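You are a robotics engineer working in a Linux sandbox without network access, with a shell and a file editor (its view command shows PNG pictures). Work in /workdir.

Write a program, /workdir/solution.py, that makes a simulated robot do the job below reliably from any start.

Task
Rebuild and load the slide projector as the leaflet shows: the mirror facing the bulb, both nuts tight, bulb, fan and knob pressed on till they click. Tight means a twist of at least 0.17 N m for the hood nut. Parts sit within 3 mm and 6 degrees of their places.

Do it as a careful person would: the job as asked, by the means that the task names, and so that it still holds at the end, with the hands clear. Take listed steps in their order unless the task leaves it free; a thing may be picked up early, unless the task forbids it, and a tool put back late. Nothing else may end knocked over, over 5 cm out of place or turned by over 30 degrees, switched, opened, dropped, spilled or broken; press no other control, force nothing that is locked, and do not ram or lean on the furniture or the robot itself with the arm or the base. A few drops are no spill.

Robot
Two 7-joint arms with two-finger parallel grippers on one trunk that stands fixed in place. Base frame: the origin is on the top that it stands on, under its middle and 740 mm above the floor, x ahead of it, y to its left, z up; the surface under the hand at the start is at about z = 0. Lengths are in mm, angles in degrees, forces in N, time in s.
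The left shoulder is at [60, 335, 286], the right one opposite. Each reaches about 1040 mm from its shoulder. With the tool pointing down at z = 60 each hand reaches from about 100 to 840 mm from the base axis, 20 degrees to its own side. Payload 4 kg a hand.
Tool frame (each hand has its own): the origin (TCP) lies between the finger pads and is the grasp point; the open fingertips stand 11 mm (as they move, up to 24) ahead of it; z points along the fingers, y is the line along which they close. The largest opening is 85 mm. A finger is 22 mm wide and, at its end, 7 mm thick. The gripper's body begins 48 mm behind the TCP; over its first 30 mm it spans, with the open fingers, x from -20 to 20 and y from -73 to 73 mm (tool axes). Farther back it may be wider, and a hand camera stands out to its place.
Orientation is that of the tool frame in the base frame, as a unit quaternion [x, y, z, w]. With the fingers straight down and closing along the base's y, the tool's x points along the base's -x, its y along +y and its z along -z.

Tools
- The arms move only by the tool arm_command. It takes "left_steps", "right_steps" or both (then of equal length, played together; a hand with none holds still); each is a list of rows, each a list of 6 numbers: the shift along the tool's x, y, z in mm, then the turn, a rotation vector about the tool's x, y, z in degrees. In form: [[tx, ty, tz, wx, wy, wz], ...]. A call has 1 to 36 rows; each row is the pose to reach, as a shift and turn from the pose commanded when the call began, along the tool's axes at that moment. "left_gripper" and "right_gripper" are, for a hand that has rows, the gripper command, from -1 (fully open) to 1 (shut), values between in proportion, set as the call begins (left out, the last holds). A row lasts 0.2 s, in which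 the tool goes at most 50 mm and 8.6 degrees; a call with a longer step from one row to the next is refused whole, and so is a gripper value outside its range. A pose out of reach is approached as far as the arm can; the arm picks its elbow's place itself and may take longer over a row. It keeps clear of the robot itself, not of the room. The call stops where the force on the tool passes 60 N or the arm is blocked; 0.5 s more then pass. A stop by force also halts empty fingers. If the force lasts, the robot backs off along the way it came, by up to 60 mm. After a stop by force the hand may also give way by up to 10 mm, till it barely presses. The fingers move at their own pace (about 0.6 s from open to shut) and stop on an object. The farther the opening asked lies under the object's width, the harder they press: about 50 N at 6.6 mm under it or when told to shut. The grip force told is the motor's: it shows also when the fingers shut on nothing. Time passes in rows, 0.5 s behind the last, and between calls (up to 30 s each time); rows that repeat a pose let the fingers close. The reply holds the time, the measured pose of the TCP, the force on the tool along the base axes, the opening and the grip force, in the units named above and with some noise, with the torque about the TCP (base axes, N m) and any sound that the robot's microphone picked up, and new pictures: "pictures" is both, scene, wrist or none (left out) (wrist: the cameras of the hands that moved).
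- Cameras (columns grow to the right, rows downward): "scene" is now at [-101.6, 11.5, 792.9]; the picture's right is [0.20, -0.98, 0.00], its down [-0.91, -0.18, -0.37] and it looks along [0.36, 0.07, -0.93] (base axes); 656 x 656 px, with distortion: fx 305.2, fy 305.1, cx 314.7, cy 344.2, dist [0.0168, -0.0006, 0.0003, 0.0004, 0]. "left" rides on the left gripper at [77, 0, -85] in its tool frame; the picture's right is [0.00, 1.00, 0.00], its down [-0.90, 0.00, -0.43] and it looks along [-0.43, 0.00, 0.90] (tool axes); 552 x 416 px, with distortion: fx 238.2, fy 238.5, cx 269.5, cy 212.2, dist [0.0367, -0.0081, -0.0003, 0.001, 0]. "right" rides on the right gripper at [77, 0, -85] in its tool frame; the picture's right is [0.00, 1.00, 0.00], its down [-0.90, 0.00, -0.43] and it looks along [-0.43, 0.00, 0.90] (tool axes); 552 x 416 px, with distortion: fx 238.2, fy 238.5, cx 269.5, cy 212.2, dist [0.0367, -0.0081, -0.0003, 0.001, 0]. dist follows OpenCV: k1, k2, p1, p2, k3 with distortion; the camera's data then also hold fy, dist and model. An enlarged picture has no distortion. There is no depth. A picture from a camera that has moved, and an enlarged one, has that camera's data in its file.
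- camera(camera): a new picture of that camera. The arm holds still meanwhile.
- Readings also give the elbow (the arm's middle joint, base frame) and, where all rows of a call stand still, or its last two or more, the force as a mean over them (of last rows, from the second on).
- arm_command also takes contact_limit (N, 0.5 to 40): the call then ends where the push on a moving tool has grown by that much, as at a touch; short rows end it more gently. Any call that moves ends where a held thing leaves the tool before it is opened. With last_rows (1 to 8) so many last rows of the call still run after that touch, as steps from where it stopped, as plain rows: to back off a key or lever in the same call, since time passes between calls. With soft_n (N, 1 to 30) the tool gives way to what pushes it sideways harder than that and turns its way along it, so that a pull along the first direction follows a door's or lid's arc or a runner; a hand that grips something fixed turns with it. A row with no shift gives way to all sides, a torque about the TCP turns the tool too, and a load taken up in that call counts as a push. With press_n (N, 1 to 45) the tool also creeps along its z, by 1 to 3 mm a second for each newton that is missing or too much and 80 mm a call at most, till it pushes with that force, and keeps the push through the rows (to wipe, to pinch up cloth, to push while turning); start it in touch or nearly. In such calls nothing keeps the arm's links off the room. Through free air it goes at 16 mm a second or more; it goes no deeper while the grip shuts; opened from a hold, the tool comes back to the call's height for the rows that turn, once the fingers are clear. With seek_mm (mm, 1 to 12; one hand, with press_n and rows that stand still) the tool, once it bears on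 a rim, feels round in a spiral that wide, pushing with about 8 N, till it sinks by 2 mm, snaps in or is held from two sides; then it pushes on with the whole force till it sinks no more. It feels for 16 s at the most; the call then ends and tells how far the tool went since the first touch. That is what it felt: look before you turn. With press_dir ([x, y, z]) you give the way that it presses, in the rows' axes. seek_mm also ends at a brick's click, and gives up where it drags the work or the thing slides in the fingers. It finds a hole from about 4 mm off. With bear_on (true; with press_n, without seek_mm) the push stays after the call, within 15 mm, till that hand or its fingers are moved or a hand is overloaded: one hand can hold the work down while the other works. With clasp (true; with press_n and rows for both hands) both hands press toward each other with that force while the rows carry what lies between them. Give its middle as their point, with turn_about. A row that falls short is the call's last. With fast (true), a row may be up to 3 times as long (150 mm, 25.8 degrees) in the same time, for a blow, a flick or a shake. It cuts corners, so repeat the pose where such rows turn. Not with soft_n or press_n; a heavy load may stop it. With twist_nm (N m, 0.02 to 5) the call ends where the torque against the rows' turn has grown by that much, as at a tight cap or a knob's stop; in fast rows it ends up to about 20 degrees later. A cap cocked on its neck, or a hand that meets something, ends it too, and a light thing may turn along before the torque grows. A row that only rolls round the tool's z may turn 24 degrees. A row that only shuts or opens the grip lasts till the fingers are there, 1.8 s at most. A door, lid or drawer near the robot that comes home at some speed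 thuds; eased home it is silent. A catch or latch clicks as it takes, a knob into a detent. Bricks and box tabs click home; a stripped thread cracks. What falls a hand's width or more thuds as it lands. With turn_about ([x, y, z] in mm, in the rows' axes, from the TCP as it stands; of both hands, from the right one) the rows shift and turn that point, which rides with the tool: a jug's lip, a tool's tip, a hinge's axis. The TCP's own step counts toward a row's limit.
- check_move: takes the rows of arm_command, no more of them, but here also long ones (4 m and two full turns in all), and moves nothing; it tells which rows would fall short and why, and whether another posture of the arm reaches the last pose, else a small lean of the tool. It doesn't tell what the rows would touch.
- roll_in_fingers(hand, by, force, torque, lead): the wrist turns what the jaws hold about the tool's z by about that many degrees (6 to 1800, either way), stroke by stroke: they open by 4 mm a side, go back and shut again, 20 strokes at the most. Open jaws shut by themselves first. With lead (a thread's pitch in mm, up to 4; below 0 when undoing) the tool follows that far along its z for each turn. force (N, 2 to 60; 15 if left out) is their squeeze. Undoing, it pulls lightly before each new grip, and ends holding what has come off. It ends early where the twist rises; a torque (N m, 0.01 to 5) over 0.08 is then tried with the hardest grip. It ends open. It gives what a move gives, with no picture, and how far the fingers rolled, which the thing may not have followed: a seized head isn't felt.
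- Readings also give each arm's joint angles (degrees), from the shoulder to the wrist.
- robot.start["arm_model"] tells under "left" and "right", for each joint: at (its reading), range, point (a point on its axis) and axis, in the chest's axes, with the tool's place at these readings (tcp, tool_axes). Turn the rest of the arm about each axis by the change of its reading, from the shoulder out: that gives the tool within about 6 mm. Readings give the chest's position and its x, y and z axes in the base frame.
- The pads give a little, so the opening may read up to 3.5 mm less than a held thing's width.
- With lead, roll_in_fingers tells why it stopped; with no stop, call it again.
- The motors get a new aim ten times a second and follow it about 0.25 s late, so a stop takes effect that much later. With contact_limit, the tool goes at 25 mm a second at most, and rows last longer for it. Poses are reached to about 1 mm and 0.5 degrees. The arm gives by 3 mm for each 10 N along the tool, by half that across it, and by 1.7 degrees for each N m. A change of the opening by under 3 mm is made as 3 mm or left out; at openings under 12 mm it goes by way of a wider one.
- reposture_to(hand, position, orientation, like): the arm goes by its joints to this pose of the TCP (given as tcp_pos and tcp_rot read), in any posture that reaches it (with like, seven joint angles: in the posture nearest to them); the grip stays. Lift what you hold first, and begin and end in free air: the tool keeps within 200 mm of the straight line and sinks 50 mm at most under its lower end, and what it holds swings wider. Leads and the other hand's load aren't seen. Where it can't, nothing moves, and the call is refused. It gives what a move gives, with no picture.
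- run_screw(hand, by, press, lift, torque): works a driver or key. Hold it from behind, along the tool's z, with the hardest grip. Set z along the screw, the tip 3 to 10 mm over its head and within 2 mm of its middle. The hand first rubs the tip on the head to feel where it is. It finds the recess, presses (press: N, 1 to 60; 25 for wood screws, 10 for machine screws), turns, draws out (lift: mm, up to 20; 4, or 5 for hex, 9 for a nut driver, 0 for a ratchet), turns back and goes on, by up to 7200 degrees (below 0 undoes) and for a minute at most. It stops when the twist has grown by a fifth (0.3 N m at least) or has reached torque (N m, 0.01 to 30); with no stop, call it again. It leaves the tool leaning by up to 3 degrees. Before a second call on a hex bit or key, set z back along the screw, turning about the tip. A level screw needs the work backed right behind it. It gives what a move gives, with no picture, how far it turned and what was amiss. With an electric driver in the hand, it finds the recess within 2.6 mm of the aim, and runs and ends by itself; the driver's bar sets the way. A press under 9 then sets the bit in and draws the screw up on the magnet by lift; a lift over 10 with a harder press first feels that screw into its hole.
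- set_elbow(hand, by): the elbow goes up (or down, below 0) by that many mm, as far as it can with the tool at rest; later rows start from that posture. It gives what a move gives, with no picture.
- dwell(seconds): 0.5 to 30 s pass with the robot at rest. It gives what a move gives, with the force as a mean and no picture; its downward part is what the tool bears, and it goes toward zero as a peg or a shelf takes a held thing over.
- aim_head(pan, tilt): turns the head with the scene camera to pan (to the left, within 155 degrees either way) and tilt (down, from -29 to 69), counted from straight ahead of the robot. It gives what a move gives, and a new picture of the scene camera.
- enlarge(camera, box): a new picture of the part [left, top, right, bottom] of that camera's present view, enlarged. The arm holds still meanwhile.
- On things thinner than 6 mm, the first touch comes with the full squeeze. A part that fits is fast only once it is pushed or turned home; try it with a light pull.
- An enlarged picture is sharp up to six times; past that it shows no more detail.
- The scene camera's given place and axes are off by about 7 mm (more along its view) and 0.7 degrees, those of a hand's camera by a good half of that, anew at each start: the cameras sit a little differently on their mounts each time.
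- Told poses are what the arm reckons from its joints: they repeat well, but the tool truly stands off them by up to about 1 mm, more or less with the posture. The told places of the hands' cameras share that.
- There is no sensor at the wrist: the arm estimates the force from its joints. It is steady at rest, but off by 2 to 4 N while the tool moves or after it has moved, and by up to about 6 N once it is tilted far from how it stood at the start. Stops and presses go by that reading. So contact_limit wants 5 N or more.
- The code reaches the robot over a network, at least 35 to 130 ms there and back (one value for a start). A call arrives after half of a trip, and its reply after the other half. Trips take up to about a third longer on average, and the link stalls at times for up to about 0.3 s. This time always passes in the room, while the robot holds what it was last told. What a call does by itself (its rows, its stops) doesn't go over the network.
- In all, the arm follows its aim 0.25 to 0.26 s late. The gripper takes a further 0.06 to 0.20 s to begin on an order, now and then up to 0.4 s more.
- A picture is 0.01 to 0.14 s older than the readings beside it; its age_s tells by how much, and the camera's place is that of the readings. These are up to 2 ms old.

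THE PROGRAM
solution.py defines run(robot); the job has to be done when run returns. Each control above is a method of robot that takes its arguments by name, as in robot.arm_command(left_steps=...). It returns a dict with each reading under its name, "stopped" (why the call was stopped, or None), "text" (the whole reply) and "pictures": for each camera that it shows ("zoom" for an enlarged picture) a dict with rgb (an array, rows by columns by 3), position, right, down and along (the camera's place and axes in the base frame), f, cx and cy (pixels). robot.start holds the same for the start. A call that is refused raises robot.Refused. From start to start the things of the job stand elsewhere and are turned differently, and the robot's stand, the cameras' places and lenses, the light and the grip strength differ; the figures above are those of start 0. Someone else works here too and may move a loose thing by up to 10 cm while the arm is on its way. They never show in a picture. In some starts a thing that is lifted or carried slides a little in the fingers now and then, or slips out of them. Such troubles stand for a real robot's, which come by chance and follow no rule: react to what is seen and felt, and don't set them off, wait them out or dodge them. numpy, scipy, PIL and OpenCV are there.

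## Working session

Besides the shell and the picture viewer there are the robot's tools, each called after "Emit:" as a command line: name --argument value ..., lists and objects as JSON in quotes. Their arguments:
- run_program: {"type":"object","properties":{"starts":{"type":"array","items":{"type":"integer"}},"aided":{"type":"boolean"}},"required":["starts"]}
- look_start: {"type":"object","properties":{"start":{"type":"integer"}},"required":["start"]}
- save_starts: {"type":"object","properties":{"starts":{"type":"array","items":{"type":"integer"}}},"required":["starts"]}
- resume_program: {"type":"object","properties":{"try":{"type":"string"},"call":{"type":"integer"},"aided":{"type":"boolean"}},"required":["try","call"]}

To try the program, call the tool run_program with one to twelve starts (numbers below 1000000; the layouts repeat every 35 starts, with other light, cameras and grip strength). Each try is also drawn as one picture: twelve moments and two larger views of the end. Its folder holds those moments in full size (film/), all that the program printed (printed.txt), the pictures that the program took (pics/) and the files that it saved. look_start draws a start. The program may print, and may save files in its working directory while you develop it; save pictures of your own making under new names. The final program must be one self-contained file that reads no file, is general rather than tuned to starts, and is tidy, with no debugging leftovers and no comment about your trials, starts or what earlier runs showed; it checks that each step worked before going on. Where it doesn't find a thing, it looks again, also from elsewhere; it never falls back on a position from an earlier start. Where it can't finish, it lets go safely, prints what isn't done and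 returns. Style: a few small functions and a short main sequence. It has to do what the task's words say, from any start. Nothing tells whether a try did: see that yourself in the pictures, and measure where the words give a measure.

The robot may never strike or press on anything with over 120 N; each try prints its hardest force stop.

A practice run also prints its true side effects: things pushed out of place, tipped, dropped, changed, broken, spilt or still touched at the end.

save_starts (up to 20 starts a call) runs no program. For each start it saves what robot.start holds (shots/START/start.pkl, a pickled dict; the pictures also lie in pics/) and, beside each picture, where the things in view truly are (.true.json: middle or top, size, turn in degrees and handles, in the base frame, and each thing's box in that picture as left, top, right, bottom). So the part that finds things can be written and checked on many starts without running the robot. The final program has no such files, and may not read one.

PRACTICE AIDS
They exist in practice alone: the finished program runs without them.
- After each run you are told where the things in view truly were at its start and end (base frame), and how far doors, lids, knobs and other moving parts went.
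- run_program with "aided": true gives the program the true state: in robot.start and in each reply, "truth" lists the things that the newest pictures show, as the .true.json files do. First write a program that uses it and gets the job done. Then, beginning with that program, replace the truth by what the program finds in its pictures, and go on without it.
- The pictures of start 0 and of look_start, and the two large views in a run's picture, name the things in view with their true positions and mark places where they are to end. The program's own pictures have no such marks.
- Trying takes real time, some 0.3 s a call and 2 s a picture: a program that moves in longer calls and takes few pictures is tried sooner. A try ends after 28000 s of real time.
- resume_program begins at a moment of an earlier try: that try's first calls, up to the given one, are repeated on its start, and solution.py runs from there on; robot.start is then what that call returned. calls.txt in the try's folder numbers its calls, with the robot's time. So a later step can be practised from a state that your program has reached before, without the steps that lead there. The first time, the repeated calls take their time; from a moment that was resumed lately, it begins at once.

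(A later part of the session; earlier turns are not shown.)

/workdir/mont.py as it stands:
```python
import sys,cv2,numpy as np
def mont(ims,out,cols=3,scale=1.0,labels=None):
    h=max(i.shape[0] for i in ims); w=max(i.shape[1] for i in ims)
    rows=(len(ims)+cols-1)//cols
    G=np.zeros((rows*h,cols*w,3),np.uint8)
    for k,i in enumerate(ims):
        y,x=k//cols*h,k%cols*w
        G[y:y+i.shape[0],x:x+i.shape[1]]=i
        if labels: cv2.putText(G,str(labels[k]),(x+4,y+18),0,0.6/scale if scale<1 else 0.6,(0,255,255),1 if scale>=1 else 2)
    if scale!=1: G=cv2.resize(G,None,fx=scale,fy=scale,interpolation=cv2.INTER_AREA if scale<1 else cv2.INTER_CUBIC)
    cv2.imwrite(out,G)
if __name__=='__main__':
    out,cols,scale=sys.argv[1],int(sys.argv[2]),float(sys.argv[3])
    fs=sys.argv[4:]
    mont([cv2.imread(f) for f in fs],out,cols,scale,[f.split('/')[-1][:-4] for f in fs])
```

```bash
cd /workdir; cat src/e_arms.py src/g_main.py src/z_dev.py x1.py
```

```text
# ---------------------------------------------------------------- the arms

class Arm:
    """One arm, with its gripper and its camera."""

    def __init__(self, robot, name, side):
        self.robot, self.name, self.side, self.eye, self.mat = robot, name, side, CAMERA, None
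        self.rest = at([300, 600 * side, 400], down(180 + 48 * side))
        self.clicks = 0
        self.read(robot.start)

    def read(self, reply):
        position, rotation, self.opening, self.angles = (
            np.array(reply[f'{self.name}_{key}']) for key in ('tcp_pos', 'tcp_rot', 'opening', 'joint angles'))
        self.pose, self.reply = shift(*position), reply
        self.pose[:3, :3] = Rotation.from_quat(rotation).as_matrix()
        self.clicks += any(line.startswith('heard') and ('snap' in line or 'click' in line) for line in reply['text'].splitlines())

    def call(self, control, **arguments):
        try:
            self.read(getattr(self.robot, control)(**arguments))
        except self.robot.Refused as refusal:
            raise Trouble(f'{control} was refused: {refusal}')

    def reposture(self, pose):
        self.call('reposture_to', hand=self.name, position=pose[:3, 3].tolist(), like=joints(self.side, pose).clip(-170, 170).tolist(),
                  orientation=Rotation.from_matrix(pose[:3, :3]).as_quat().tolist())

    def rows(self, rows, opening=None, **options):
        """Play rows. Gives the reason if they were stopped."""
        if opening is not None:
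            options[f'{self.name}_gripper'] = float(np.clip(1 - opening / 42.5, -1, 1))
        self.call('arm_command', **{f'{self.name}_steps': np.array(rows).tolist()}, **options)
        if 'left the tool' in str(self.reply['stopped']):
            raise Trouble('it slipped out of the fingers')
        return self.reply['stopped']

    def move(self, *poses, step=45, **options):
        """Go through poses on straight lines. Gives the reason if the arm stopped on the way."""
        path = [self.pose]
        for pose in poses:
            start, way = path[-1], untwist(inv(path[-1]) @ pose)
            count = int(max(norm(way[:3]) / step, norm(way[3:]) / 8)) + 1
            path += [start @ twist(way * (i + 1) / count) for i in range(count)]
        for i in range(1, len(path), 35):
            rows = [untwist(inv(self.pose) @ pose) for pose in path[i:i + 35]]
            if self.rows(rows + rows[-1:], **options):
                return self.reply['stopped']
            if self.off(path[i:i + 35][-1]) > 8:
                return 'it fell short'

    def off(self, pose):
        """How far the tool is from pose, in mm or degrees."""
        return abs(untwist(inv(pose) @ self.pose)).max()

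    def reach(self, *poses, **options):
        """Like move, where nothing should be in the way."""
        reason = self.move(*poses, **options)
        if reason:
            raise Trouble(f'the {self.name} arm did not get there: {reason}')

    def creep(self, *poses):
        """Like reach, slowly, among things."""
        self.reach(*poses, step=8, contact_limit=10)

    def feel(self, pose, force, step=2):
        """Go toward pose in one call, till the push has grown by force. Tells whether it did."""
        return self.move(pose, step=max(step, norm(pose[:3, 3] - self.pose[:3, 3]) / 34), contact_limit=force)

    def seek(self, way):
        """Feel round for the hole under a part that bears on a rim, and push it in along way."""
        self.rows([np.zeros(6)] * 2, press_n=11, seek_mm=4, press_dir=(way @ self.pose[:3, :3]).tolist())

    def grip(self, opening):
        self.rows([np.zeros(6)] * 3, opening)

    def raise_elbow(self):
        sag = UPPER_ARM * np.diff(np.cos(np.radians([self.angles[1], joints(self.side, self.pose)[1]])))[0]
        if sag > 25:
            self.call('set_elbow', hand=self.name, by=float(sag - 4))

    def route(self, goal, relief, points, step):
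        """Poses that take points of the hand straight up, then low over all things to goal, or as near above it as is clear."""
        def clear(T):
            return T[2, 3] + max(15 - relief.clearance(apply(T, points), 15), 0)

        ends = [at([*T[:2, 3], clear(T)], T) for T in (self.pose, goal)]
        angles = np.array([joints(self.side, T)[4:] for T in ends])
        angles[0, 2] += 360 * round((self.angles[6] - angles[0, 2]) / 360)
        x, y, z = (np.array(ends)[:, :3, 3] - shoulder(self.side)).T
        count = 3 * int(max(1.15 * norm(np.diff([x, y, z])) / step, np.ptp(angles, axis=0).max() / 7)) + 4
        angles = np.linspace(*angles.clip([-90, 12, -170], [90, 114, 170]), count)
        heading, radius, z = np.linspace(*np.c_[np.arctan2(y, x), np.hypot(x, y), z], count).T
        sweep = np.linspace(-.5, .5, count) * min(np.ptp(heading), 2.5)
        radius = np.maximum(radius * np.cos(sweep[0]) / np.cos(sweep), np.minimum(radius, 330))
        places = np.c_[radius * np.cos(heading), radius * np.sin(heading), z] + shoulder(self.side)
        for _ in range(3):
            heights = maximum_filter1d([clear(tool_at(self.side, *pair)) for pair in zip(places, angles)], 7)
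            places[:, 2] = np.minimum(np.maximum.accumulate(heights), np.maximum.accumulate(heights[::-1])[::-1])
        path = [tool_at(self.side, *pair) for pair in (*zip(places[::3], angles[::3]), (ends[1][:3, 3], angles[-1]))]
        return np.array_split([ends[0], *path], int(np.ptp(angles, axis=0).max() / 60) + 1)

    def swing(self, goal, relief, load=(), step=45, **options):
        """Follow the route to goal, piece by piece, since the elbow sinks aside as the wrist turns."""
        points = np.vstack([hand_points(int(max(self.opening, options.get('opening', 0)))), *load])
        for piece in self.route(goal, relief, points, step):
            self.raise_elbow()
            self.reach(*piece, step=step, **options)
        self.raise_elbow()

    def enlarge(self, box):
        return Picture(self.robot.enlarge(camera=self.name, box=[int(side) for side in box])['pictures']['zoom'], self)

    def look(self, points):
        """An enlarged picture that shows these points."""
        seen = apply(inv(self.pose @ self.eye), points)
        pixels = seen[:, :2] / np.maximum(seen[:, 2:], 1) * 238 + [270, 212]
        size = np.array([552, 416])
        half = size / 2 * np.clip((np.ptp(pixels, axis=0) / size).max() + .08, .25, .8)
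        middle = np.clip((pixels.min(0) + pixels.max(0)) / 2, half, size - half)
        return self.enlarge([*(middle - half), *(middle + half)])

    def strain(self, tool, opening, relief):
        """How awkward it is to lower the hand to this pose; infinite where it can't be done."""
        if abs(tool[2, 1]) > .6 or tool[2, 2] > -.35 or tool[2, 3] - abs(tool[2, 1]) * opening / 2 < 0:
            return np.inf
        own, hand = shoulder(self.side)[:2], np.linspace(*apply(tool, [[0, 0, -HAND], [0, 0, -90]])[:, :2], 10)
        links = np.r_[np.linspace(own, hand[0], 30), hand]
        room = min(norm(links - MAST, axis=1).min() - 85, norm(links - own * [1, -1], axis=1).min() - 135,
                   norm(hand - own, axis=1).min() - 120)
        if room < -25 or not 252 < norm(wrist(self.side, tool)) < 727:
            return np.inf
        points = apply(tool, hand_points(int(opening)))
        tight = sum(relief.clearance(points, margin) < -1.5 for margin in relief.MARGINS)
        if tight == len(relief.MARGINS):
            return np.inf
        raised = shift(z=max(60, 30 - relief.clearance(points, 15))) @ tool
        spans = [norm(wrist(self.side, T)) for T in (tool, raised)]
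        swivel, bend, roll = np.transpose([joints(self.side, T)[4:] for T in (tool, raised)])
        bent = (np.sin(np.radians(bend)) * np.cos(np.radians(swivel))).min()
        if max(spans) > 727 or bent < .1 or bend.max() > 114 or abs(roll).max() > 166:
            return np.inf
        lean = np.degrees(np.arccos(min(-tool[2, 2], 1)))
        return ((0, .5, 1.5, 4, 8)[tight] + lean / 40 + lean ** 2 / 900 + 12 * abs(tool[2, 1])
                + max(abs(roll[0]) - 100, 0) / 15 + abs(roll[0]) / 200 + 12 * max(.35 - bent, 0)
                + max(60 - room, 0) / 15 + max(-room, 0) / 2 + max(280 - min(spans), 0) / 30 + max(max(spans) - 680, 0) / 30)


# ---------------------------------------------------------------- the job

def rebuild(fitter):
    """The leaflet's steps, in their order."""
    table = fitter.table
    for part in (table.fan, table.bulb, *table.optics):
        fitter.install(part)
    fitter.review(table.optics)
    for part in (table.hood, *table.nuts, table.knob, table.lens, table.magazine, *table.slides):
        fitter.install(part)
    fitter.review([table.lens, table.magazine, *table.slides])


def run(robot):
    fitter = Fitter(robot)
    try:
        fitter.get_ready()
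        rebuild(fitter)
    except Trouble as trouble:
        left = [part.name for part, seat in fitter.table.seats.items() if not seat.holds(part)]
        print(f'Stopped, as {trouble}. Not done: {", ".join(left)}.')
    fitter.stand_down()


# ---------------------------------------------------------------- dev harness
import pickle, time, traceback, os, re
np.set_printoptions(suppress=True, precision=2, linewidth=200)
_LOG = open('log.txt', 'w')
_N = {'calls': 0, 'pics': 0}


def _fmt(a):
    if isinstance(a, np.ndarray) and a.shape == (4, 4): return str(untwist(a).round(1))
    if isinstance(a, (float, np.floating)): return f'{a:.2f}'
    return str(a)


def log(*a, picture=None, pictures=(), shape=None, pose=None):
    tag = ''
    pictures = [picture] if picture is not None else pictures
    if len(pictures):
        _N['pics'] += 1
        os.makedirs('dbg', exist_ok=True)
        name = f"dbg/{_N['pics']:03d}_{a[0]}_{str(a[1]).replace(' ', '_')[:20] if isinstance(a[1], str) else ''}"
        ims = []
        for p in pictures:
            k = 1.5 if len(pictures) == 1 else 1
            im = cv2.resize(p.raw[..., ::-1], None, fx=k, fy=k, interpolation=cv2.INTER_CUBIC)
            if shape is not None:
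                pts, _ = outline(p, shape, p.view @ pose)
                for q in (p.pixels(apply(p.view @ pose, pts)) + .5) * k - .5:
                    cv2.circle(im, (int(q[0] * 16), int(q[1] * 16)), int(8 * k), (255, 0, 255), -1, cv2.LINE_AA, 4)
            ims.append(cv2.resize(im, (int(552 * k), int(416 * k))))
        ims += [0 * ims[0]] * (-len(ims) % 3 if len(ims) > 1 else 0)
        cv2.imwrite(name + '.jpg', np.vstack([np.hstack(ims[i:i + 3]) for i in range(0, len(ims), 3)]))
        pickle.dump(dict(pics=[(p.data, p.tool, p.arm.name, p.opening) for p in pictures], pose=pose, state=_state(_N['bench']), truth=_N.get('truth')), open(name + '.pkl', 'wb'))
        tag = f"[{_N['pics']}]"
    print(*map(_fmt, a), tag, file=_LOG, flush=True)


_init = Picture.__init__
def _init2(self, data, arm):
    _init(self, data, arm); self.raw = data['rgb']; self.data = data; self.opening = arm.opening
Picture.__init__ = _init2


class Spy:
    def __init__(self, robot, calls=0):
        self.robot, self.start, self.Refused = robot, robot.start, robot.Refused
        _N['calls'] = calls

    def __getattr__(self, name):
        def call(**k):
            _N['calls'] += 1
            r = getattr(self.robot, name)(**k)
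            if r.get('truth'): _N['truth'] = r['truth']
            if name != 'enlarge':
                h = k.get('hand') or ('left' if 'left_steps' in k else 'right')
                opts = {a: b for a, b in k.items() if not a.endswith('steps') and a not in ('hand', 'position', 'orientation', 'like')}
                rows = k.get(h + '_steps')
                extra = [l for l in r['text'].split('\n') if not re.match(r'(t|left_[\w ]+|right_[\w ]+|chest \w+|head pan, tilt):', l) and 'joints allow' not in l]
                print(f"   #{_N['calls']} t={r.get('t')} {name} {h} {len(rows) if rows else ''} {np.round(rows[-1], 1) if rows else ''} {opts or ''} -> {r.get(h + '_tcp_pos')} F{r.get(h + '_force')} o{r.get(h + '_opening')} q{np.round(r.get(h + '_joint angles', [])).astype(int)} {extra or ''}", file=_LOG, flush=True)
            return r
        return call


_NAMES = {'rear condenser': 'condenser', 'front condenser': 'condenser', 'rear nut': 'nut', 'front nut': 'nut', 'heat filter': 'filter', 'lens': 'projection', 'hood': 'lamp hood', 'bulb': 'projector bulb', 'magazine': 'slide magazine'}
def truth(part, arm):
    key = _NAMES.get(part.name, part.name.replace(' slide', ' photo'))
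    mid = apply(part.pose, (part.shape.corners.min(0) + part.shape.corners.max(0)) / 2)
    c = [t for t in _N.get('truth') or [] if key in t['name']]
    if c:
        t = min(c, key=lambda t: norm(mid - t['centre']))
        log('truth', 'err(tool)', (t['centre'] - mid) @ arm.pose[:3, :3], 'tilt', t.get('tilt'), 'mine', np.degrees(np.arccos(np.clip(part.pose[2, 2], -1, 1))))


def _things(table):
    return [*table.loose, *table.optics, *table.slides]


def _state(bench):
    t = bench.table
    return dict(things={x.name: (getattr(x.base, 'name', None), x.local) for x in _things(t)}, low=getattr(t, 'low', None), high=getattr(t, 'high', None),
                arms={a.name: (a.eye, a.mat, a.pose) for a in bench.arms}, calls=_N['calls'], v2=True, fast=[x.name for x in _things(t) if x.fast])


def checkpoint(bench, label):
    pickle.dump(_state(bench), open(f'state_{label}.pkl', 'wb'))
    log('==== checkpoint', label, 'call', _N['calls'], 'cpu', time.process_time())


def restore(bench, state):
    t = bench.table
    by = {x.name: x for x in (*_things(t), *bench.arms)}
    for name, (base, local) in state['things'].items():
        by[name].base, by[name].local, by[name].fast = by.get(base), local, name in state['fast']
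    for a in bench.arms:
        a.eye, a.mat = state['arms'][a.name][:2]
    t.low, t.high = state['low'], state['high']
    t.mat = union(patch(25, 25, 'mat').moved(shift(*corner + [25, 25, -1])) for corner in grid(t.low - 10, t.high - 20, 50).reshape(-1, 3))
    _N['calls'] = state['calls']
RESUME = None
DROPS = 0
_Fitter = Fitter
class Fitter(_Fitter):
    def __init__(self, robot):
        super().__init__(Spy(robot)); _N['bench'] = self
        self.dice = np.random.default_rng(int(abs(robot.start['left_tcp_pos'][0]) * 10 + abs(robot.start['right_tcp_pos'][1]) * 1000)); self.dropped = set()

    def get_ready(self):
        if RESUME: return restore(self, pickle.load(open(RESUME, 'rb')))
        super().get_ready(); checkpoint(self, 'ready')

    def install(self, part, doubtful=()):
        n = _N['calls']
        super().install(part, doubtful)
        if _N['calls'] > n: checkpoint(self, part.name.replace(' ', '_'))

    def insert(self, arm, grip, part, seat, spin):
        if self.dice.random() < DROPS and part not in self.dropped:
            self.dropped.add(part)
            a, b = arm.pose, seat.pose(seat.depth + 39) @ spin @ inv(part.local); u = self.dice.uniform(.05, 1)
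            self.go(arm, at(a[:3, 3] * (1 - u) + b[:3, 3] * u, a if u < .5 else b))
            arm.grip(min(grip.width + 20, 85)); arm.grip(0); log('DROP', part.name, u, part.pose)
            raise Trouble('it slipped out of the fingers (practice)')
        return super().insert(arm, grip, part, seat, spin)

_run = run
def run(robot):
    try: _run(robot)
    except Exception:
        log(traceback.format_exc()); checkpoint(_N['bench'], 'crash'); raise
    log('==== end', 'call', _N['calls'], 'cpu', time.process_time())
```

```bash
cd /workdir; cat src/f_job.py
```

```text
# ---------------------------------------------------------------- looking

class Lookout:
    """The two arms, moving their cameras over the table."""

    def __init__(self, robot):
        self.arms, self.table = (Arm(robot, 'left', 1), Arm(robot, 'right', -1)), Table()

    def load(self, arm):
        return [thing for thing in self.table.known() if thing.base is arm]

    def go(self, arm, goal, **options):
        """Swing one arm to goal, or as near above it as is clear, with the other one out of its way."""
        relief = self.table.relief(self.arms)
        for other in self.arms:
            if other is not arm and other.off(other.rest) > 20:
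                other.swing(other.rest, relief)
        load = [apply(part.local, np.r_[part.shape.corners, part.shape.scatter(600)[0]]) for part in self.load(arm)]
        arm.swing(goal, relief, load, min([45] + [part.pace for part in self.load(arm)]), **options)

    def survey(self):
        """Pictures of the whole table from both hands, from slightly different places each time."""
        pictures = []
        for arm in self.arms:
            own = []
            for x, y, yaw in ((380, 450, 90), (380, 30, 90), (330, 200, 0)):
                tool = down(180 + yaw * arm.side, 9)
                eye = [x, y * arm.side, 500] + RANDOM.uniform(-25, 25, 3) * [1, 1, 0]
                self.go(arm, at(eye - apply(tool, CAMERA[:3, 3]), tool), opening=85)
                own += [arm.enlarge([left, 0, left + 331, 250]) for left in (0, 221)]
            if arm.mat is None:
                arm.mat = mat_tone(own)
            pictures += own
        return pictures

    def views(self, arm, point, distance, turns, tilts, relief):
        """Reachable poses from which the camera sees point above the fingers, each with its strain."""
        way, found = point - shoulder(arm.side), []
        for turned, tilt in itertools.product(turns, tilts):
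            tool = down(np.degrees(np.arctan2(way[1], way[0])) + 180 + turned, tilt)
            tool = at(point - apply(tool @ CAMERA, [0, -.34 * distance, .94 * distance]), tool)
            strain = arm.strain(tool, 85, relief)
            if strain < np.inf and relief.clearance(apply(tool, hand_points(85)), 15) > 15:
                sight = np.linspace(point, apply(tool, CAMERA[:3, 3]), 60)[5:]
                found.append((strain + 5 * (relief.clearance(sight, 0) < 0), tool))
        return found

    def look_round(self, point, distance, but=()):
        """Pictures of what lies round a point, from three sides."""
        relief = self.table.relief([*self.arms, *but])
        choices = {arm: self.views(arm, point, distance, range(-120, 121, 30), (-30, -15, 0, 15, 30), relief) for arm in self.arms}
        arm = max(choices, key=lambda arm: sum(strain < 6 for strain, _ in choices[arm]) + len(choices[arm]) / 9 + 6 * (arm.off(arm.rest) > 20))
        if len(choices[arm]) < 3:
            return self.look_round(point, distance + 50, but) if distance < 420 else self.survey()
        pictures, seen = [], [np.array([0, 0, -9])]
        for _ in range(3):
            _, tool = max(choices[arm], key=lambda view: min(.7, *(norm(view[1][:3, 2] - way) for way in seen))
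                          - view[0] / 25 - arm.off(view[1]) / 1000)
            self.go(arm, tool, opening=85)
            pictures.append(arm.enlarge([104, 0, 435, 250]))
            seen.append(tool[:3, 2])
        return pictures

    def calibrate(self, arm):
        """Find how the camera sits on its hand, from views all round the projector's body. Tells whether that worked."""
        body, pictures, relief = self.table.body, [], self.table.relief([])
        for turned, distance, tilt in ((-100, 400, 10), (-100, 250, -10), (0, 330, 25), (0, 250, 0), (100, 250, 10), (100, 400, -10)):
            views = self.views(arm, apply(body.pose, [0, 0, 50]), distance, [turned], [tilt, -tilt, tilt + 15, tilt - 15], relief)
            for _, tool in views[:1]:
                self.go(arm, tool)
                pictures.append(arm.enlarge([104, 0, 435, 250]))
        share, eye, pose = best(fit_camera(body.pose @ flip, pictures) for flip in EITHER_WAY)
        log('calibrate', arm.name, len(pictures), share, untwist(inv(CAMERA) @ eye), pose)  #dev
        if share > .45 and len(pictures) > 2:
            arm.eye = eye
            body.put(pose)
        return arm.eye is eye

    def get_ready(self):
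        """Calibrate the cameras and find all things."""
        table = self.table
        for arm in self.arms:
            arm.reposture(arm.rest)
        for _ in range(3):
            pictures = self.survey()
            table.measure_mat(pictures)
            for thing in (table.body, table.leaflet):
                thing.put(table.find(thing, pictures)[1])
            if all(self.calibrate(arm) for arm in self.arms[::-1]):
                break
        else:
            raise Trouble('the projector is not clearly seen')
        table.take_stock(pictures, table.loose[1:])
        for thing in table.loose:
            if thing.local is None:
                self.locate(thing, pictures, needed=bool(thing.grips) or thing in table.racks)
        for thing in (table.optics[0], table.hood):
            self.locate(thing, trust=False)

    def locate(self, thing, overview=None, trust=True, needed=True):
        """Find a thing anew, by a close look where it should be or where a look at the whole table shows it."""
        aim = None if thing.local is None else thing.middle
        for least in (.8, .7, .7, .6, .5):
            pictures = self.look_round(aim, 230 + np.ptp(thing.shape.corners) / 2, [thing]) if aim is not None else overview or self.survey()
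            merit, pose = self.table.find(thing, pictures, bool(thing.grips))
            seen, overview = apply(pose, thing.shape.corners.mean(0)), None
            away = np.inf if aim is None else norm(seen - aim)
            log('locate', thing.name, merit, away, pose, pictures=pictures, shape=thing.shape, pose=pose)  #dev
            if away < 90 and self.table.accept(thing, merit, pose, pictures, least, trust):
                return
            aim = seen if merit > .55 or merit > .3 and away > 15 else None
        if needed:
            raise Trouble(f'the {thing.name} is not to be seen', thing)

    def refit(self, thing, picture):
        """Correct the pose of a thing by a picture from close by."""
        self.table.expect([picture], [thing])
        shape = self.table.figure(thing)
        merit, pose = judge(shape, thing.pose, [picture], [4, 4, .5, .1, .1, 6], (6, 4, 3, 2, 1.5, 1))
        log('refit', thing.name, merit, pose[:3, 3] - thing.pose[:3, 3], untwist(pose @ inv(thing.pose))[3:], picture=picture, shape=shape, pose=pose)  #dev
        if merit < .5:
            raise Trouble(f'the {thing.name} is not where it was', thing)
        thing.put(pose)

    def pin(self, thing, picture):
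        """Correct the level pose of the body, the magazine or a rack by a close picture."""
        if thing.base:
            self.pin(thing.base, picture)
            pose, spread, reaches = self.table.seats[thing].pose(), [.8, .8, .3, .4], (1.5, 1, .7)
            pose = min(pose @ EITHER_WAY, key=lambda way: norm(way - thing.pose))
        else:
            pose, spread, reaches = at([*thing.pose[:2, 3], 0], thing.pose), [1.5, 1.5, .6, .4], (3, 2, 1.5, 1, .8)
        self.table.expect([picture], [thing])
        share = align(self.table.figure(thing), [picture], lambda x, picture: picture.view @ thing.pose @ twist(x), [2, 2, .5, .1, .1, 1], (4, 3, 2))[2]
        log('there', thing.name, share)  #dev
        if share < .2:
            raise Trouble(f'the {thing.name} is not where it was', thing)
        picture.expect([other.shape.moved(other.pose) for other in self.table.known() if other is not thing])
        x, _, share = align(thing.edges, [picture], lambda x, picture: picture.view @ pose @ twist([*x[:3], 0, 0, x[3]]), spread, reaches)
        thing.put(pose @ twist([*x[:3], 0, 0, x[3]]), thing.base)
        log('pin', thing.name, share, x, picture=picture, shape=thing.edges, pose=thing.pose)  #dev

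    def sight(self, arm, grip, part, base=None):
        """See how the part sits in the fingers, where it may have slid or turned, and where base stands."""
        if not grip.holds(arm.opening):
            raise Trouble('it slipped out of the fingers')
        picture = arm.enlarge([117, 105, 422, 335])
        self.table.expect([picture], [part])
        merit, pose = fit_held(part, arm.pose @ shift(z=fingertip(grip.width) - 5), picture)
        log('held', part.name, merit, untwist(inv(arm.pose) @ pose @ inv(part.local)), picture=picture, shape=part.shape, pose=pose)  #dev
        if merit < .42:
            raise Trouble('it does not show in the fingers')
        part.put(pose, arm)
        truth(part, arm)  #dev
        if base:
            self.pin(base, picture)

    def inspect(self, arm, part):
        """See that a part just let go is in its seat."""
        self.go(arm, shift(z=40) @ arm.pose)
        picture = arm.enlarge([117, 80, 422, 310])
        self.table.expect([picture], [part])
        merit, pose = judge(part.shape, part.pose, [picture], [1, 1, 1, .5, .5, .5], (2, 1.5, 1, .7))
        log('inspect', part.name, merit, (pose - part.pose)[:3, 3], picture=picture, shape=part.shape, pose=pose)  #dev
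        truth(part, arm)  #dev
        if merit < .5:
            raise Trouble(f'the {part.name} does not show in its place')


def fit_held(part, pads, picture):
    """The merit and the pose of the best match for a part between the pads, looking farther afield if need be."""
    def fit(x, z, turned):
        start = twist([x, 0, z, 0, turned, 0]) @ held
        step, _, share = align(part.shape, [picture], lambda step, picture: picture.view @ pads @ twist(step) @ start,
                               [1.5, .5, 1.5, 1, 3, 1], (2, 1.5, 1, .7))
        pose, change = pads @ twist(step) @ start, untwist(twist(step) @ start @ inv(held))
        return share + likeness(part.shape, pose[None], [picture], 300, True)[0] / 2 - norm(change / np.repeat([80, 250], 3)), pose

    held = inv(pads) @ part.pose
    fits = [fit(*-pads[2, [0, 2]] * slid, turned) for slid in (0, 2.5, 5, 8, 11) for turned in (0, 6, -6, 13, -13)]
    if best(fits)[0] < .85:
        fits += [(merit - .12, pose) for merit, pose in itertools.starmap(fit, RANDOM.normal(size=(200, 3)) * [6, 6, 18])]
    return best(fits)


def fit_camera(pose, pictures):
    """The share of edges found, the camera's pose on its hand and the body's pose that explain pictures of the body."""
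    eye = CAMERA
    for shape, reaches in ((BASE + FITTINGS, (20, 14, 10, 7, 5, 3)), (FITTINGS, (3, 2, 1.5, 1.2, 1.2))):
        x, _, share = align(shape, pictures, lambda x, picture: inv(picture.tool @ eye @ twist(x[:6])) @ pose @ twist([*x[6:9], 0, 0, x[9]]),
                            [3, 3, 10, .5, .5, .5, 10, 10, 1, 3], reaches)
        eye, pose = eye @ twist(x[:6]), pose @ twist([*x[6:9], 0, 0, x[9]])
    return share, eye, pose


# ---------------------------------------------------------------- taking and placing

DETOUR = 5


class Fitter(Lookout):
    """The two arms, putting parts in their seats."""

    def __init__(self, robot):
        super().__init__(robot)
        self.misses, self.source = Counter(), None

    def strains(self, part, pose, relief, spare):
        """For each arm, grip and spin, the strain of holding the part at pose with the fingers open by spare."""
        return np.array([[[arm.strain(pose @ spin @ grip.tool, grip.opening(spare), relief) for spin in part.spins]
                          for grip in part.grips] for arm in self.arms])

    def plan(self, part):
        """The first leg of a part's easiest way to its seat: the arm, the grip, the seat to go to and the part's spin at both ends."""
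        relief, seats = self.table.relief([part]), [self.table.seats[part]]
        costs = np.array([[grip.cost + 3 * self.misses[arm, grip] for grip in part.grips] for arm in self.arms])
        first = self.strains(part, part.pose, relief, WIDE) + costs[..., None]
        onward = self.strains(part, seats[0].pose(seats[0].short), relief, LOOSE)[None]
        if (first.min(2) + onward[0].min(2)).min() > DETOUR + 5:
            seats += self.table.stops(part, relief)
            there = np.array([self.strains(part, stop.pose(), relief, WIDE) for stop in seats[1:]]).reshape(-1, *first.shape)
            for _ in range(3):
                further = (there.min(3) + costs + onward.min((0, 3))).min((1, 2))
                onward = np.r_[onward[:1], there + DETOUR + further[:, None, None, None]]
        total = first.min(2) + onward.min(3)
        seat, arm, grip = np.unravel_index(total.argmin(), total.shape)
        log('plan', part.name, total.min(), first[arm, grip].min(), self.arms[arm].name, grip, seat and (getattr(seats[seat].base, 'name', ''), untwist(seats[seat].pose()).round()))  #dev
        if total.min() == np.inf:
            raise Trouble(f'the {part.name} is out of reach')
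        return (self.arms[arm], part.grips[grip], seats[seat],
                part.spins[first[arm, grip].argmin()], part.spins[onward[seat, arm, grip].argmin()])

    def take(self, arm, grip, part, spin):
        """Look closely at a part, and pick it up."""
        self.go(arm, part.pose @ spin @ grip.tool @ shift(z=-100), opening=grip.opening(WIDE))
        root = part.base if part.base in self.table.racks else part
        self.refit(root, arm.look(apply(root.pose, self.table.figure(root).corners)))
        tool = part.pose @ spin @ grip.tool
        start = tool @ shift(*tool[2, :3] * [25, 0, 25])
        self.go(arm, start)
        arm.creep(start)
        if arm.feel(tool, 8, 5) and arm.off(tool) > 3:
            raise Trouble(f'the fingers met something beside the {part.name}', root)
        arm.grip(0)
        if not grip.holds(arm.opening):
            raise Trouble(f'the {part.name} is not in the fingers', root)
        held, self.source = inv(arm.pose) @ part.pose @ spin, arm.pose
        part.base, part.local = arm, shift(y=-(held @ grip.tool)[1, 3]) @ held
        arm.reach(shift(z=30) @ arm.pose, step=10)

    def insert(self, arm, grip, part, seat, spin):
        """Bring the held part to a seat by sight and lead it in, feeling round where it lands on a rim."""
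        def tool(gap):
            return seat.pose(gap) @ spin @ inv(part.local)

        entry, clicks = seat.depth + 4, arm.clicks
        self.go(arm, shift(z=35) @ tool(entry))
        self.sight(arm, grip, part, seat.base)
        for _ in range(3):
            turned = norm(untwist(grip.tool @ part.local)[3:])
            if turned > 10 and arm.strain(tool(seat.short), grip.opening(LOOSE), self.table.relief([part])) == np.inf:
                raise Trouble('it has turned too far in the fingers')
            arm.creep(shift(z=10) @ tool(entry))
            self.sight(arm, grip, part, seat.base)
            arm.creep(tool(entry))
            arm.feel(tool(seat.short - seat.force), seat.force)
            if seat.gap(part.pose) > seat.entered - 1:
                arm.seek(-seat.way)
            gap, part.fast = seat.gap(part.pose), seat.clicks and arm.clicks > clicks
            log('gap', part.name, gap, (inv(seat.pose()) @ part.pose)[:3, 3], part.fast)  #dev
            if part.fast or seat.short - 7 < gap < seat.entered or arm.feel(shift(*seat.way * (entry - gap)) @ arm.pose, 14, 5):
                return self.let_go(arm, part, grip.opening(LOOSE), seat.landing(gap), seat.base)
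        raise Trouble(f'the {part.name} does not go in', *filter(None, [seat.base]))

    def let_go(self, arm, part, opening, pose, base=None):
        part.put(pose, base)
        arm.grip(opening)
        arm.reach(shift(z=30) @ arm.pose, step=8)

    def carry(self, part):
        """Take a part to its seat, or to a stop on its way there."""
        arm, grip, seat, spin, last_spin = self.plan(part)
        self.misses[arm, grip] += 1
        self.take(arm, grip, part, spin)
        self.insert(arm, grip, part, seat, last_spin)
        self.misses[arm, grip] -= 1
        if seat.base is None:
            self.locate(part)
        elif seat.holds(part) and not part.fast:
            self.inspect(arm, part)

    def easiest(self, part, ways):
        """The arm and the pose of its tool for the least awkward of these grips on a part."""
        relief = self.table.relief([part])
        options = [(arm.strain(part.pose @ grip.tool, grip.opening(WIDE), relief) + (arm.off(arm.rest) < 20), arm, part.pose @ grip.tool)
                   for arm in self.arms for grip in ways]
        strain, arm, tool = min(options, key=lambda option: option[0])
        if strain == np.inf:
            raise Trouble(f'the {part.name} is out of reach')
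        return arm, tool

    def press(self, part):
        """Push a part home with shut fingers, harder each time till it clicks or is there."""
        seat, top = self.table.seats[part], part.shape.corners[:, 2].max()
        arm, tool = self.easiest(part, grips(0, 5, (top, top + 22), (0, 15, -15, 90, -90), range(0, 360, 30)))
        before, clicks, start = seat.gap(part.pose), arm.clicks, shift(*seat.way * 16) @ tool
        self.go(arm, start, opening=0)
        arm.creep(start)
        for force, step in ((16, 2), (30, 2), (40, 5)) if seat.out[2] else ((8, 2),):
            arm.feel(shift(*seat.way * -(before + force)) @ tool, force, step)
            gap = before + (arm.pose - tool)[:3, 3] @ seat.way
            log('press', force, gap, arm.clicks - clicks)  #dev
            if arm.clicks > clicks or gap < 1.5 and not seat.clicks:
                break
        part.fast = seat.clicks and (arm.clicks > clicks or abs(gap) < 2)
        part.put(seat.pose(gap * (gap > 2 and not part.fast)), seat.base)
        arm.reach(start, shift(z=15) @ start, step=10)
        if gap < -5 or not seat.holds(part):
            raise Trouble(f'the {part.name} does not go home')

    def tighten(self, nut):
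        """Run a nut down its stud till it is tight."""
        seat = self.table.seats[nut]
        arm, tool = self.easiest(nut, grips(24.5, 11, (4.5, 30), [0], range(0, 360, 15)))
        self.go(arm, shift(z=15) @ tool, opening=34)
        arm.creep(shift(z=15) @ tool, tool)
        for _ in range(5):
            arm.call('roll_in_fingers', hand=arm.name, by=1800, force=15, torque=.24, lead=1)
            if arm.reply['stopped']:
                break
        gap = seat.gap(nut.pose) + (arm.pose - tool)[2, 3]
        log('tighten', gap, arm.reply['stopped'])  #dev
        nut.fast = 'torque asked' in str(arm.reply['stopped']) and gap < 3
        nut.put(seat.pose(0 if nut.fast else max(gap, 0)), seat.base)
        arm.reach(shift(z=30) @ arm.pose, step=8)
        if not nut.fast:
            raise Trouble(f'the {nut.name} is not tight')

    def free_hands(self):
        """Set down what a hand still holds where it came from, and raise both hands into their usual posture."""
        for arm in self.arms:
            for part in self.load(arm):
                if arm.opening > 1:
                    with suppress(Trouble):
                        self.go(arm, self.source)
                    with suppress(Trouble):
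                        arm.feel(at([*arm.pose[:2, 3], 0], arm.pose), 8)
                part.put(shift(z=-self.table.relief([part]).clearance(apply(part.pose, part.shape.corners), 0)) @ part.pose)
            if arm.off(arm.rest) > 20:
                arm.grip(min(max(arm.opening + 7, 12.5), 85))
                arm.move(shift(z=np.clip(220 - arm.pose[2, 3], 1, 150)) @ arm.pose, step=15)
                if abs(arm.angles - joints(arm.side, arm.pose))[4:].max() > 90:
                    arm.reposture(at([*arm.pose[:2, 3], 400], arm.rest))

    def install(self, part, doubtful=()):
        """Bring a part into its seat for good, looking again and trying anew after each mishap."""
        seat = self.table.seats[part]
        for _ in range(20):
            try:
                if doubtful:
                    self.free_hands()
                    for thing in dict.fromkeys(doubtful):
                        self.locate(thing)
                    doubtful = ()
                if seat.holds(part):
                    return
                if part.base is not seat.base:
                    self.carry(part)
                elif seat.screws:
                    self.tighten(part)
                else:
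                    self.press(part)
            except Trouble as trouble:
                print(f'{part.name}: {trouble}')
                log('trouble', part.name, trouble, [thing.name for thing in trouble.things])  #dev
                doubtful = *trouble.things, part
        raise Trouble(f'the {part.name} is not in its place')

    def review(self, parts):
        """Look over parts that were put in, and put right what has come out."""
        pictures = self.look_round(np.mean([part.middle for part in parts], 0), 280)
        merits = {}
        for part in parts:
            self.table.expect(pictures, [part])
            merits[part] = judge(self.table.figure(part), part.pose, pictures, [1, 1, 1, .5, .5, .5], (2, 1.5, 1, 1))[0]
        log('review', [(part.name, round(merit, 2)) for part, merit in merits.items()], pictures=pictures)  #dev
        for part in parts:
            self.install(part, [part] * bool(merits[part] < .5))

    def stand_down(self):
        with suppress(Trouble):
            self.free_hands()
        for arm in self.arms:
            with suppress(Trouble):
                self.go(arm, arm.rest, opening=85)
```

```bash
cd /workdir; cat sm lg dm ed.py devv.py build.py; ls runs | tail; ls runs/022_start35/dbg | sed -n 1,300p | grep jpg | tr '\n' ' '
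```

```text
#!/usr/bin/env python3
# sm RUN.. : one line per start
import sys,re,glob
for pat in sys.argv[1:]:
  for d in sorted(glob.glob(f'/workdir/runs/{pat}*'),key=lambda s:int(s.split('start')[1])):
    cur=''
    for l in open(d+'/log.txt'):
        w=l.split()
        if not w: continue
        if w[0]=='plan': m=re.search(r'(\S+) \S+ (left|right) (\d+) (.)',l); cur+=f' {w[1][:4]}:{m[2][0]}{m[3]}'+('*' if m[4]=='(' else '')
        elif w[0]=='gap': cur+=' g'+re.search(r' (-?\d+\.\d)\d ',l)[1]+'!'*('True' in l)
        elif w[0]=='press': cur+=f' p{w[1]}:{w[2][:-1]}'+'!'*int(w[3])
        elif w[0]=='tighten': cur+=f' T{w[1][:-1]}'
        elif w[0]=='locate': cur+=' L'+re.search(r' (-?\d+\.\d\d) ',l)[1]
        elif w[0]=='DROP': cur+=' DROP'
        elif w[0]=='review': cur+=' REV'+str(min(map(float,re.findall(r'\((-?\d+\.\d+)\)',l))))
        elif w[0]=='inspect': cur+=' i'+re.search(r' (-?\d+\.\d\d) ',l)[1]
        elif 'Error' in l or w[0]=='trouble': cur+=' <<'+l.replace('trouble ','').strip()[:90]+'>>'
        elif w[0]=='====': cur+=f' #{w[-3]}|'
    print(d.split('/')[-1],cur)
#!/bin/bash
# lg RUN_startK [from-regex] [v]   (v: with calls)
f=/workdir/runs/$1/log.txt
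if [ -n "$3" ]; then sed -n "/${2:-.}/,\$p" $f | sed -e 's/arm_command //; s/the force on the tool changed by as much as was asked; the commanded pose now lies on the row.s line, as far along as the tool got/TOUCH/; s/\([0-9]\.[0-9][0-9]\)[0-9]*/\1/g; s/  */ /g' | cut -c1-${W:-330}
else sed -n "/${2:-.}/,\$p" $f | grep -v '^   #' | grep -v '^    \|^  File\|^Traceback\|^ $' | sed 's/  */ /g' | cut -c1-200; fi
#!/bin/bash
# dm RUN_startK cols scale n1 n2 ... : montage of debug overlays into tmp/m.jpg
D=/workdir/runs/$1/dbg; c=$2; s=$3; shift 3
python3 /workdir/mont.py /workdir/tmp/m.jpg $c $s $(for n in "$@"; do ls $D/$(printf %03d $n)_*.jpg; done)
def sub(f,*pairs):
    f='/workdir/src/'+f if not f.startswith(('/','x','t')) else f
    s=open(f).read()
    for a,b in zip(pairs[::2],pairs[1::2]):
        assert a in s,(f,a)
        s=s.replace(a,b)
    open(f,'w').write(s)
import pickle,sys,time,glob
sys.path.insert(0,'/workdir')
np=__import__('numpy'); np.set_printoptions(suppress=True,precision=2,linewidth=200)
HOOKS={}
def log(*a,**k):
    if a[0] in HOOKS: HOOKS[a[0]](*a[1:],**k)
def truth(*a): pass
for f in sorted(glob.glob('/workdir/src/[a-f]_*.py')): exec(compile(open(f).read(),f,'exec'))
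from mont import mont
CAMERA = shift(77, 0, -85) @ turn(y=-25.55) @ turn(z=90)
class FakeArm:
    def __init__(s,h): s.hand=h; s.eye=CAMERA.copy(); s.opening=85
def load(s):
    V,tr=pickle.load(open(f'/workdir/runs/01{0 if s<2 else 1}_start{s}/views.pkl','rb'))
    arms={h:FakeArm(h) for h in ('left','right')}; P=[]; truth={}
    for v in V:
        for t in v[5] or []: truth[(t['name'],tuple(t['centre']))]=t
        if v[1]=='scene': continue
        A=arms[v[1]]; A.pose=v[2]; p=Picture(v[4],A); p.name=v[0]; p.raw=v[4]; P.append(p)
    for A in arms.values(): A.mat=mat_tone([p for p in P if p.arm is A and p.name=='survey'])
    for t in tr['start']: truth[(t['name'],tuple(t['centre']))]=t
    return arms,P,list(truth.values())
def draw(p,items,scale=1):
    im=cv2.resize(p.raw['rgb'][...,::-1],None,fx=scale,fy=scale,interpolation=cv2.INTER_CUBIC)
    for shape,T in items:
        if T is None: continue
        pts,_=outline(p,shape,p.view@T)
        for q in (p.pixels(apply(p.view@T,pts))+.5)*scale-.5: cv2.circle(im,(int(q[0]*16),int(q[1]*16)),8,(0,255,0),-1,cv2.LINE_AA,4)
    return im
def dbg(f):
    d=pickle.load(open(f,'rb')); A=FakeArm('x'); A.eye,A.mat,A.opening,A.pose=d['eye'],d['mat'],d['opening'],d['tool']
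    p=Picture(d['data'],A); p.raw=d['data']; W=Table(); st=d['state']
    by={x.name:x for x in (*W.loose,*W.optics,*W.slides)}
    for h,v in st['arms'].items(): by[h]=FakeArm(h); by[h].pose=v[2]
    for n,(b,l) in st['things'].items(): by[n].base,by[n].local=by.get(b),l
    W.low,W.high=st['low'],st['high']; W.mat=union(patch(25, 25, 'mat').moved(shift(*corner + [25, 25, -1])) for corner in grid(W.low - 10, W.high - 20, 50).reshape(-1, 3))
    return p,W,d['pose'],by
def world(st):
    W=Table(); by={x.name:x for x in (*W.loose,*W.optics,*W.slides)}
    for h,v in st['arms'].items(): by[h]=FakeArm(h); by[h].eye,by[h].mat,by[h].pose=v
    for n,(b,l) in st['things'].items(): by[n].base,by[n].local=by.get(b),(l@ALONG_X if n=='lens' and l is not None and 'v2' not in st else l)
    W.low,W.high=st['low'],st['high']; W.mat=union(patch(25, 25, 'mat').moved(shift(*corner + [25, 25, -1])) for corner in grid(W.low - 10, W.high - 20, 50).reshape(-1, 3))
    return W,by
def drop(f):
    d=pickle.load(open(f,'rb')); W,by=world(d['state']); P=[]
    for data,tool,h,op in d['pics']:
        A=by[h]; A.pose,A.opening=tool,op; p=Picture(data,A); p.raw=data; P.append(p)
    return P,W,by,d
import sys,glob,re
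# build.py final | build.py dev [extra.py]
src=''.join(open(f).read() for f in sorted(glob.glob('/workdir/src/[a-y]_*.py')))
if sys.argv[1]=='final':
    src=''.join(l for l in src.splitlines(True) if not l.rstrip().endswith('#dev'))
else:
    src+=open('/workdir/src/z_dev.py').read()
    for f in sys.argv[2:]: src+='\n\n'+open(f).read()
open('/workdir/solution.py','w').write(src)
compile(src,'solution.py','exec'); print(len(src.splitlines()),'lines')
021_start45
021_start46
021_start6
021_start7
021_start8
021_start9
022_start35
022_start36
022_start37
022_start38
001_locate_mirror.jpg 002_locate_hood.jpg 003_refit_fan.jpg 004_held_fan.jpg 005_pin_body.jpg 006_held_fan.jpg 007_pin_body.jpg 008_refit_bulb.jpg 009_held_bulb.jpg 010_pin_body.jpg 011_held_bulb.jpg 012_pin_body.jpg 013_refit_mirror.jpg 014_held_mirror.jpg 015_locate_mirror.jpg 016_refit_mirror.jpg 017_held_mirror.jpg 018_locate_mirror.jpg 019_refit_mirror.jpg 020_held_mirror.jpg 021_held_mirror.jpg 022_locate_mirror.jpg 023_refit_mirror.jpg 024_held_mirror.jpg 025_pin_body.jpg 026_held_mirror.jpg 027_pin_body.jpg 028_inspect_mirror.jpg 029_refit_optics_rack.jpg 030_held_rear_condenser.jpg 031_pin_body.jpg 032_held_rear_condenser.jpg 033_pin_body.jpg 034_inspect_rear_condenser.jpg 035_locate_rear_condenser.jpg 036_refit_rear_condenser.jpg 037_held_rear_condenser.jpg 038_pin_body.jpg 039_held_rear_condenser.jpg 040_pin_body.jpg 041_inspect_rear_condenser.jpg 042_locate_rear_condenser.jpg 043_refit_optics_rack.jpg 044_held_heat_filter.jpg 045_pin_body.jpg 046_held_heat_filter.jpg 047_pin_body.jpg 048_inspect_heat_filter.jpg 049_refit_optics_rack.jpg 050_held_front_condenser.jpg 051_pin_body.jpg 052_held_front_condenser.jpg 053_pin_body.jpg 054_inspect_front_condenser.jpg 055_review_.jpg 056_refit_hood.jpg 057_held_hood.jpg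 058_pin_body.jpg 059_held_hood.jpg 060_pin_body.jpg 061_inspect_hood.jpg 062_refit_rear_nut.jpg 063_held_rear_nut.jpg 064_pin_body.jpg 065_held_rear_nut.jpg 066_pin_body.jpg 067_refit_front_nut.jpg 068_locate_front_nut.jpg 069_refit_front_nut.jpg 070_locate_front_nut.jpg 071_refit_front_nut.jpg 072_held_front_nut.jpg 073_held_front_nut.jpg 074_locate_front_nut.jpg 075_refit_front_nut.jpg 076_held_front_nut.jpg 077_pin_body.jpg 078_held_front_nut.jpg 079_pin_body.jpg 080_refit_knob.jpg 081_held_knob.jpg 082_pin_body.jpg 083_held_knob.jpg 084_pin_body.jpg 085_refit_lens.jpg 086_held_lens.jpg 087_pin_body.jpg 088_held_lens.jpg 089_pin_body.jpg 090_inspect_lens.jpg 091_refit_magazine.jpg 092_held_magazine.jpg 093_pin_body.jpg 094_held_magazine.jpg 095_pin_body.jpg 096_inspect_magazine.jpg 097_refit_slide_rack.jpg 098_held_white_slide.jpg 099_pin_body.jpg 100_pin_magazine.jpg 101_held_white_slide.jpg 102_pin_body.jpg 103_pin_magazine.jpg 104_inspect_white_slide.jpg 105_locate_white_slide.jpg 106_refit_slide_rack.jpg 107_held_blue_slide.jpg 108_pin_body.jpg 109_pin_magazine.jpg 110_held_blue_slide.jpg 111_pin_body.jpg 112_pin_magazine.jpg 113_inspect_blue_slide.jpg 114_locate_blue_slide.jpg 115_refit_slide_rack.jpg 116_held_yellow_slide.jpg 117_pin_body.jpg 118_pin_magazine.jpg 119_held_yellow_slide.jpg 120_pin_body.jpg 121_pin_magazine.jpg 122_inspect_yellow_slide.jpg 123_locate_yellow_slide.jpg 124_refit_slide_rack.jpg 125_held_green_slide.jpg 126_pin_body.jpg 127_pin_magazine.jpg 128_held_green_slide.jpg 129_pin_body.jpg 130_pin_magazine.jpg 131_inspect_green_slide.jpg 132_refit_slide_rack.jpg 133_held_red_slide.jpg 134_pin_body.jpg 135_pin_magazine.jpg 136_held_red_slide.jpg 137_pin_body.jpg 138_pin_magazine.jpg 139_inspect_red_slide.jpg 140_refit_slide_rack.jpg 141_held_orange_slide.jpg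 142_pin_body.jpg 143_pin_magazine.jpg 144_held_orange_slide.jpg 145_pin_body.jpg 146_pin_magazine.jpg 147_inspect_orange_slide.jpg 148_review_.jpg 
```

```bash
cd /workdir; ./dm 022_start35 3 0.75 31 33 34 41 104 113; ./lg 022_start35 'plan rear cond' | head -40
```

```text
plan rear condenser 3.28 2.50 left 2 0 
refit optics rack 0.94 [-0.88 -0.81 -0.86] [ 0.01 0.01 -0.08] [29]
held rear condenser 0.89 [-0.45 0.02 0.89 -0.05 -0.93 0.05] [30]
truth err(tool) [ 0.21 -0.68 -1.74] tilt 0 mine 0.94 
there body 0.88 
pin body 0.38 [-1.87 -0.33 -0.34 0.04] [31]
held rear condenser 0.89 [-0.9 0.02 0.32 0.08 0.79 -0.08] [32]
truth err(tool) [ 0.95 -0.34 -2.38] tilt 1 mine 0.82 
there body 0.88 
pin body 0.40 [-0.82 -0.09 0.15 0.23] [33]
gap rear condenser -1.99 [-6.91 -6.39 -1.99] False 
inspect rear condenser -0.18 [ 0.23 0. -0.12] [34]
truth err(tool) [ 8.35 -6.99 -1.61] tilt 0 mine 0.01 
trouble rear condenser the rear condenser does not show in its place [] 
locate rear condenser 0.92 11.31 [321.9 67.4 61.4 -0.5 -0.2 40.3] [35]
match rear condenser 0.92 [321.9 67.4 61.4 -0.5 -0.2 40.3] 
marks rear condenser [0. 0. 0. 0. 0. 0. 0. 0.] 
plan rear condenser 1.78 1.21 right 0 0 
refit rear condenser 1.18 [-1.83 0.21 -0.24] [0. 0.02 0.76] [36]
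held rear condenser 0.91 [-0.03 -0.04 -0.81 0.35 -0.13 0.04] [37]
truth err(tool) [ 1.7 0.47 -0.91] tilt 0 mine 0.27 
there body 0.58 
pin body 0.45 [ 0.77 0.76 0.09 -0.25] [38]
held rear condenser 0.81 [ 0.26 0.01 -0.29 0.04 -0.18 0.07] [39]
truth err(tool) [ 2.03 0.34 -1.02] tilt 0 mine 0.34 
there body 0.87 
pin body 0.43 [ 0.61 -0.05 -0.03 -0.03] [40]
gap rear condenser -0.79 [ 3.72 0.06 -0.79] False 
inspect rear condenser 0.46 [ 0.36 0.34 -0.22] [41]
truth err(tool) [-1.34 0.81 -0.06] tilt 0 mine 0.01 
trouble rear condenser the rear condenser does not show in its place [] 
locate rear condenser 1.01 6.10 [317.9 55.2 62.6 86.2 32.6 32.2] [42]
match rear condenser 1.01 [317.9 55.2 62.6 86.2 32.6 32.2] 
marks rear condenser [0. 0. 0. 0. 0. 0. 0. 0.] 
==== checkpoint rear_condenser call 282 cpu 156.87 
plan heat filter 4.20 2.23 left 16 0 
refit optics rack 1.18 [ 0.25 -0.77 -0.71] [-0.02 -0.01 -0.02] [43]
held heat filter 1.04 [-0.14 0.2 0.2 0.4 -0.4 -0. ] [44]
truth err(tool) [-0.13 -0.12 -1.75] tilt 1 mine 0.41 
there body 0.83 
```

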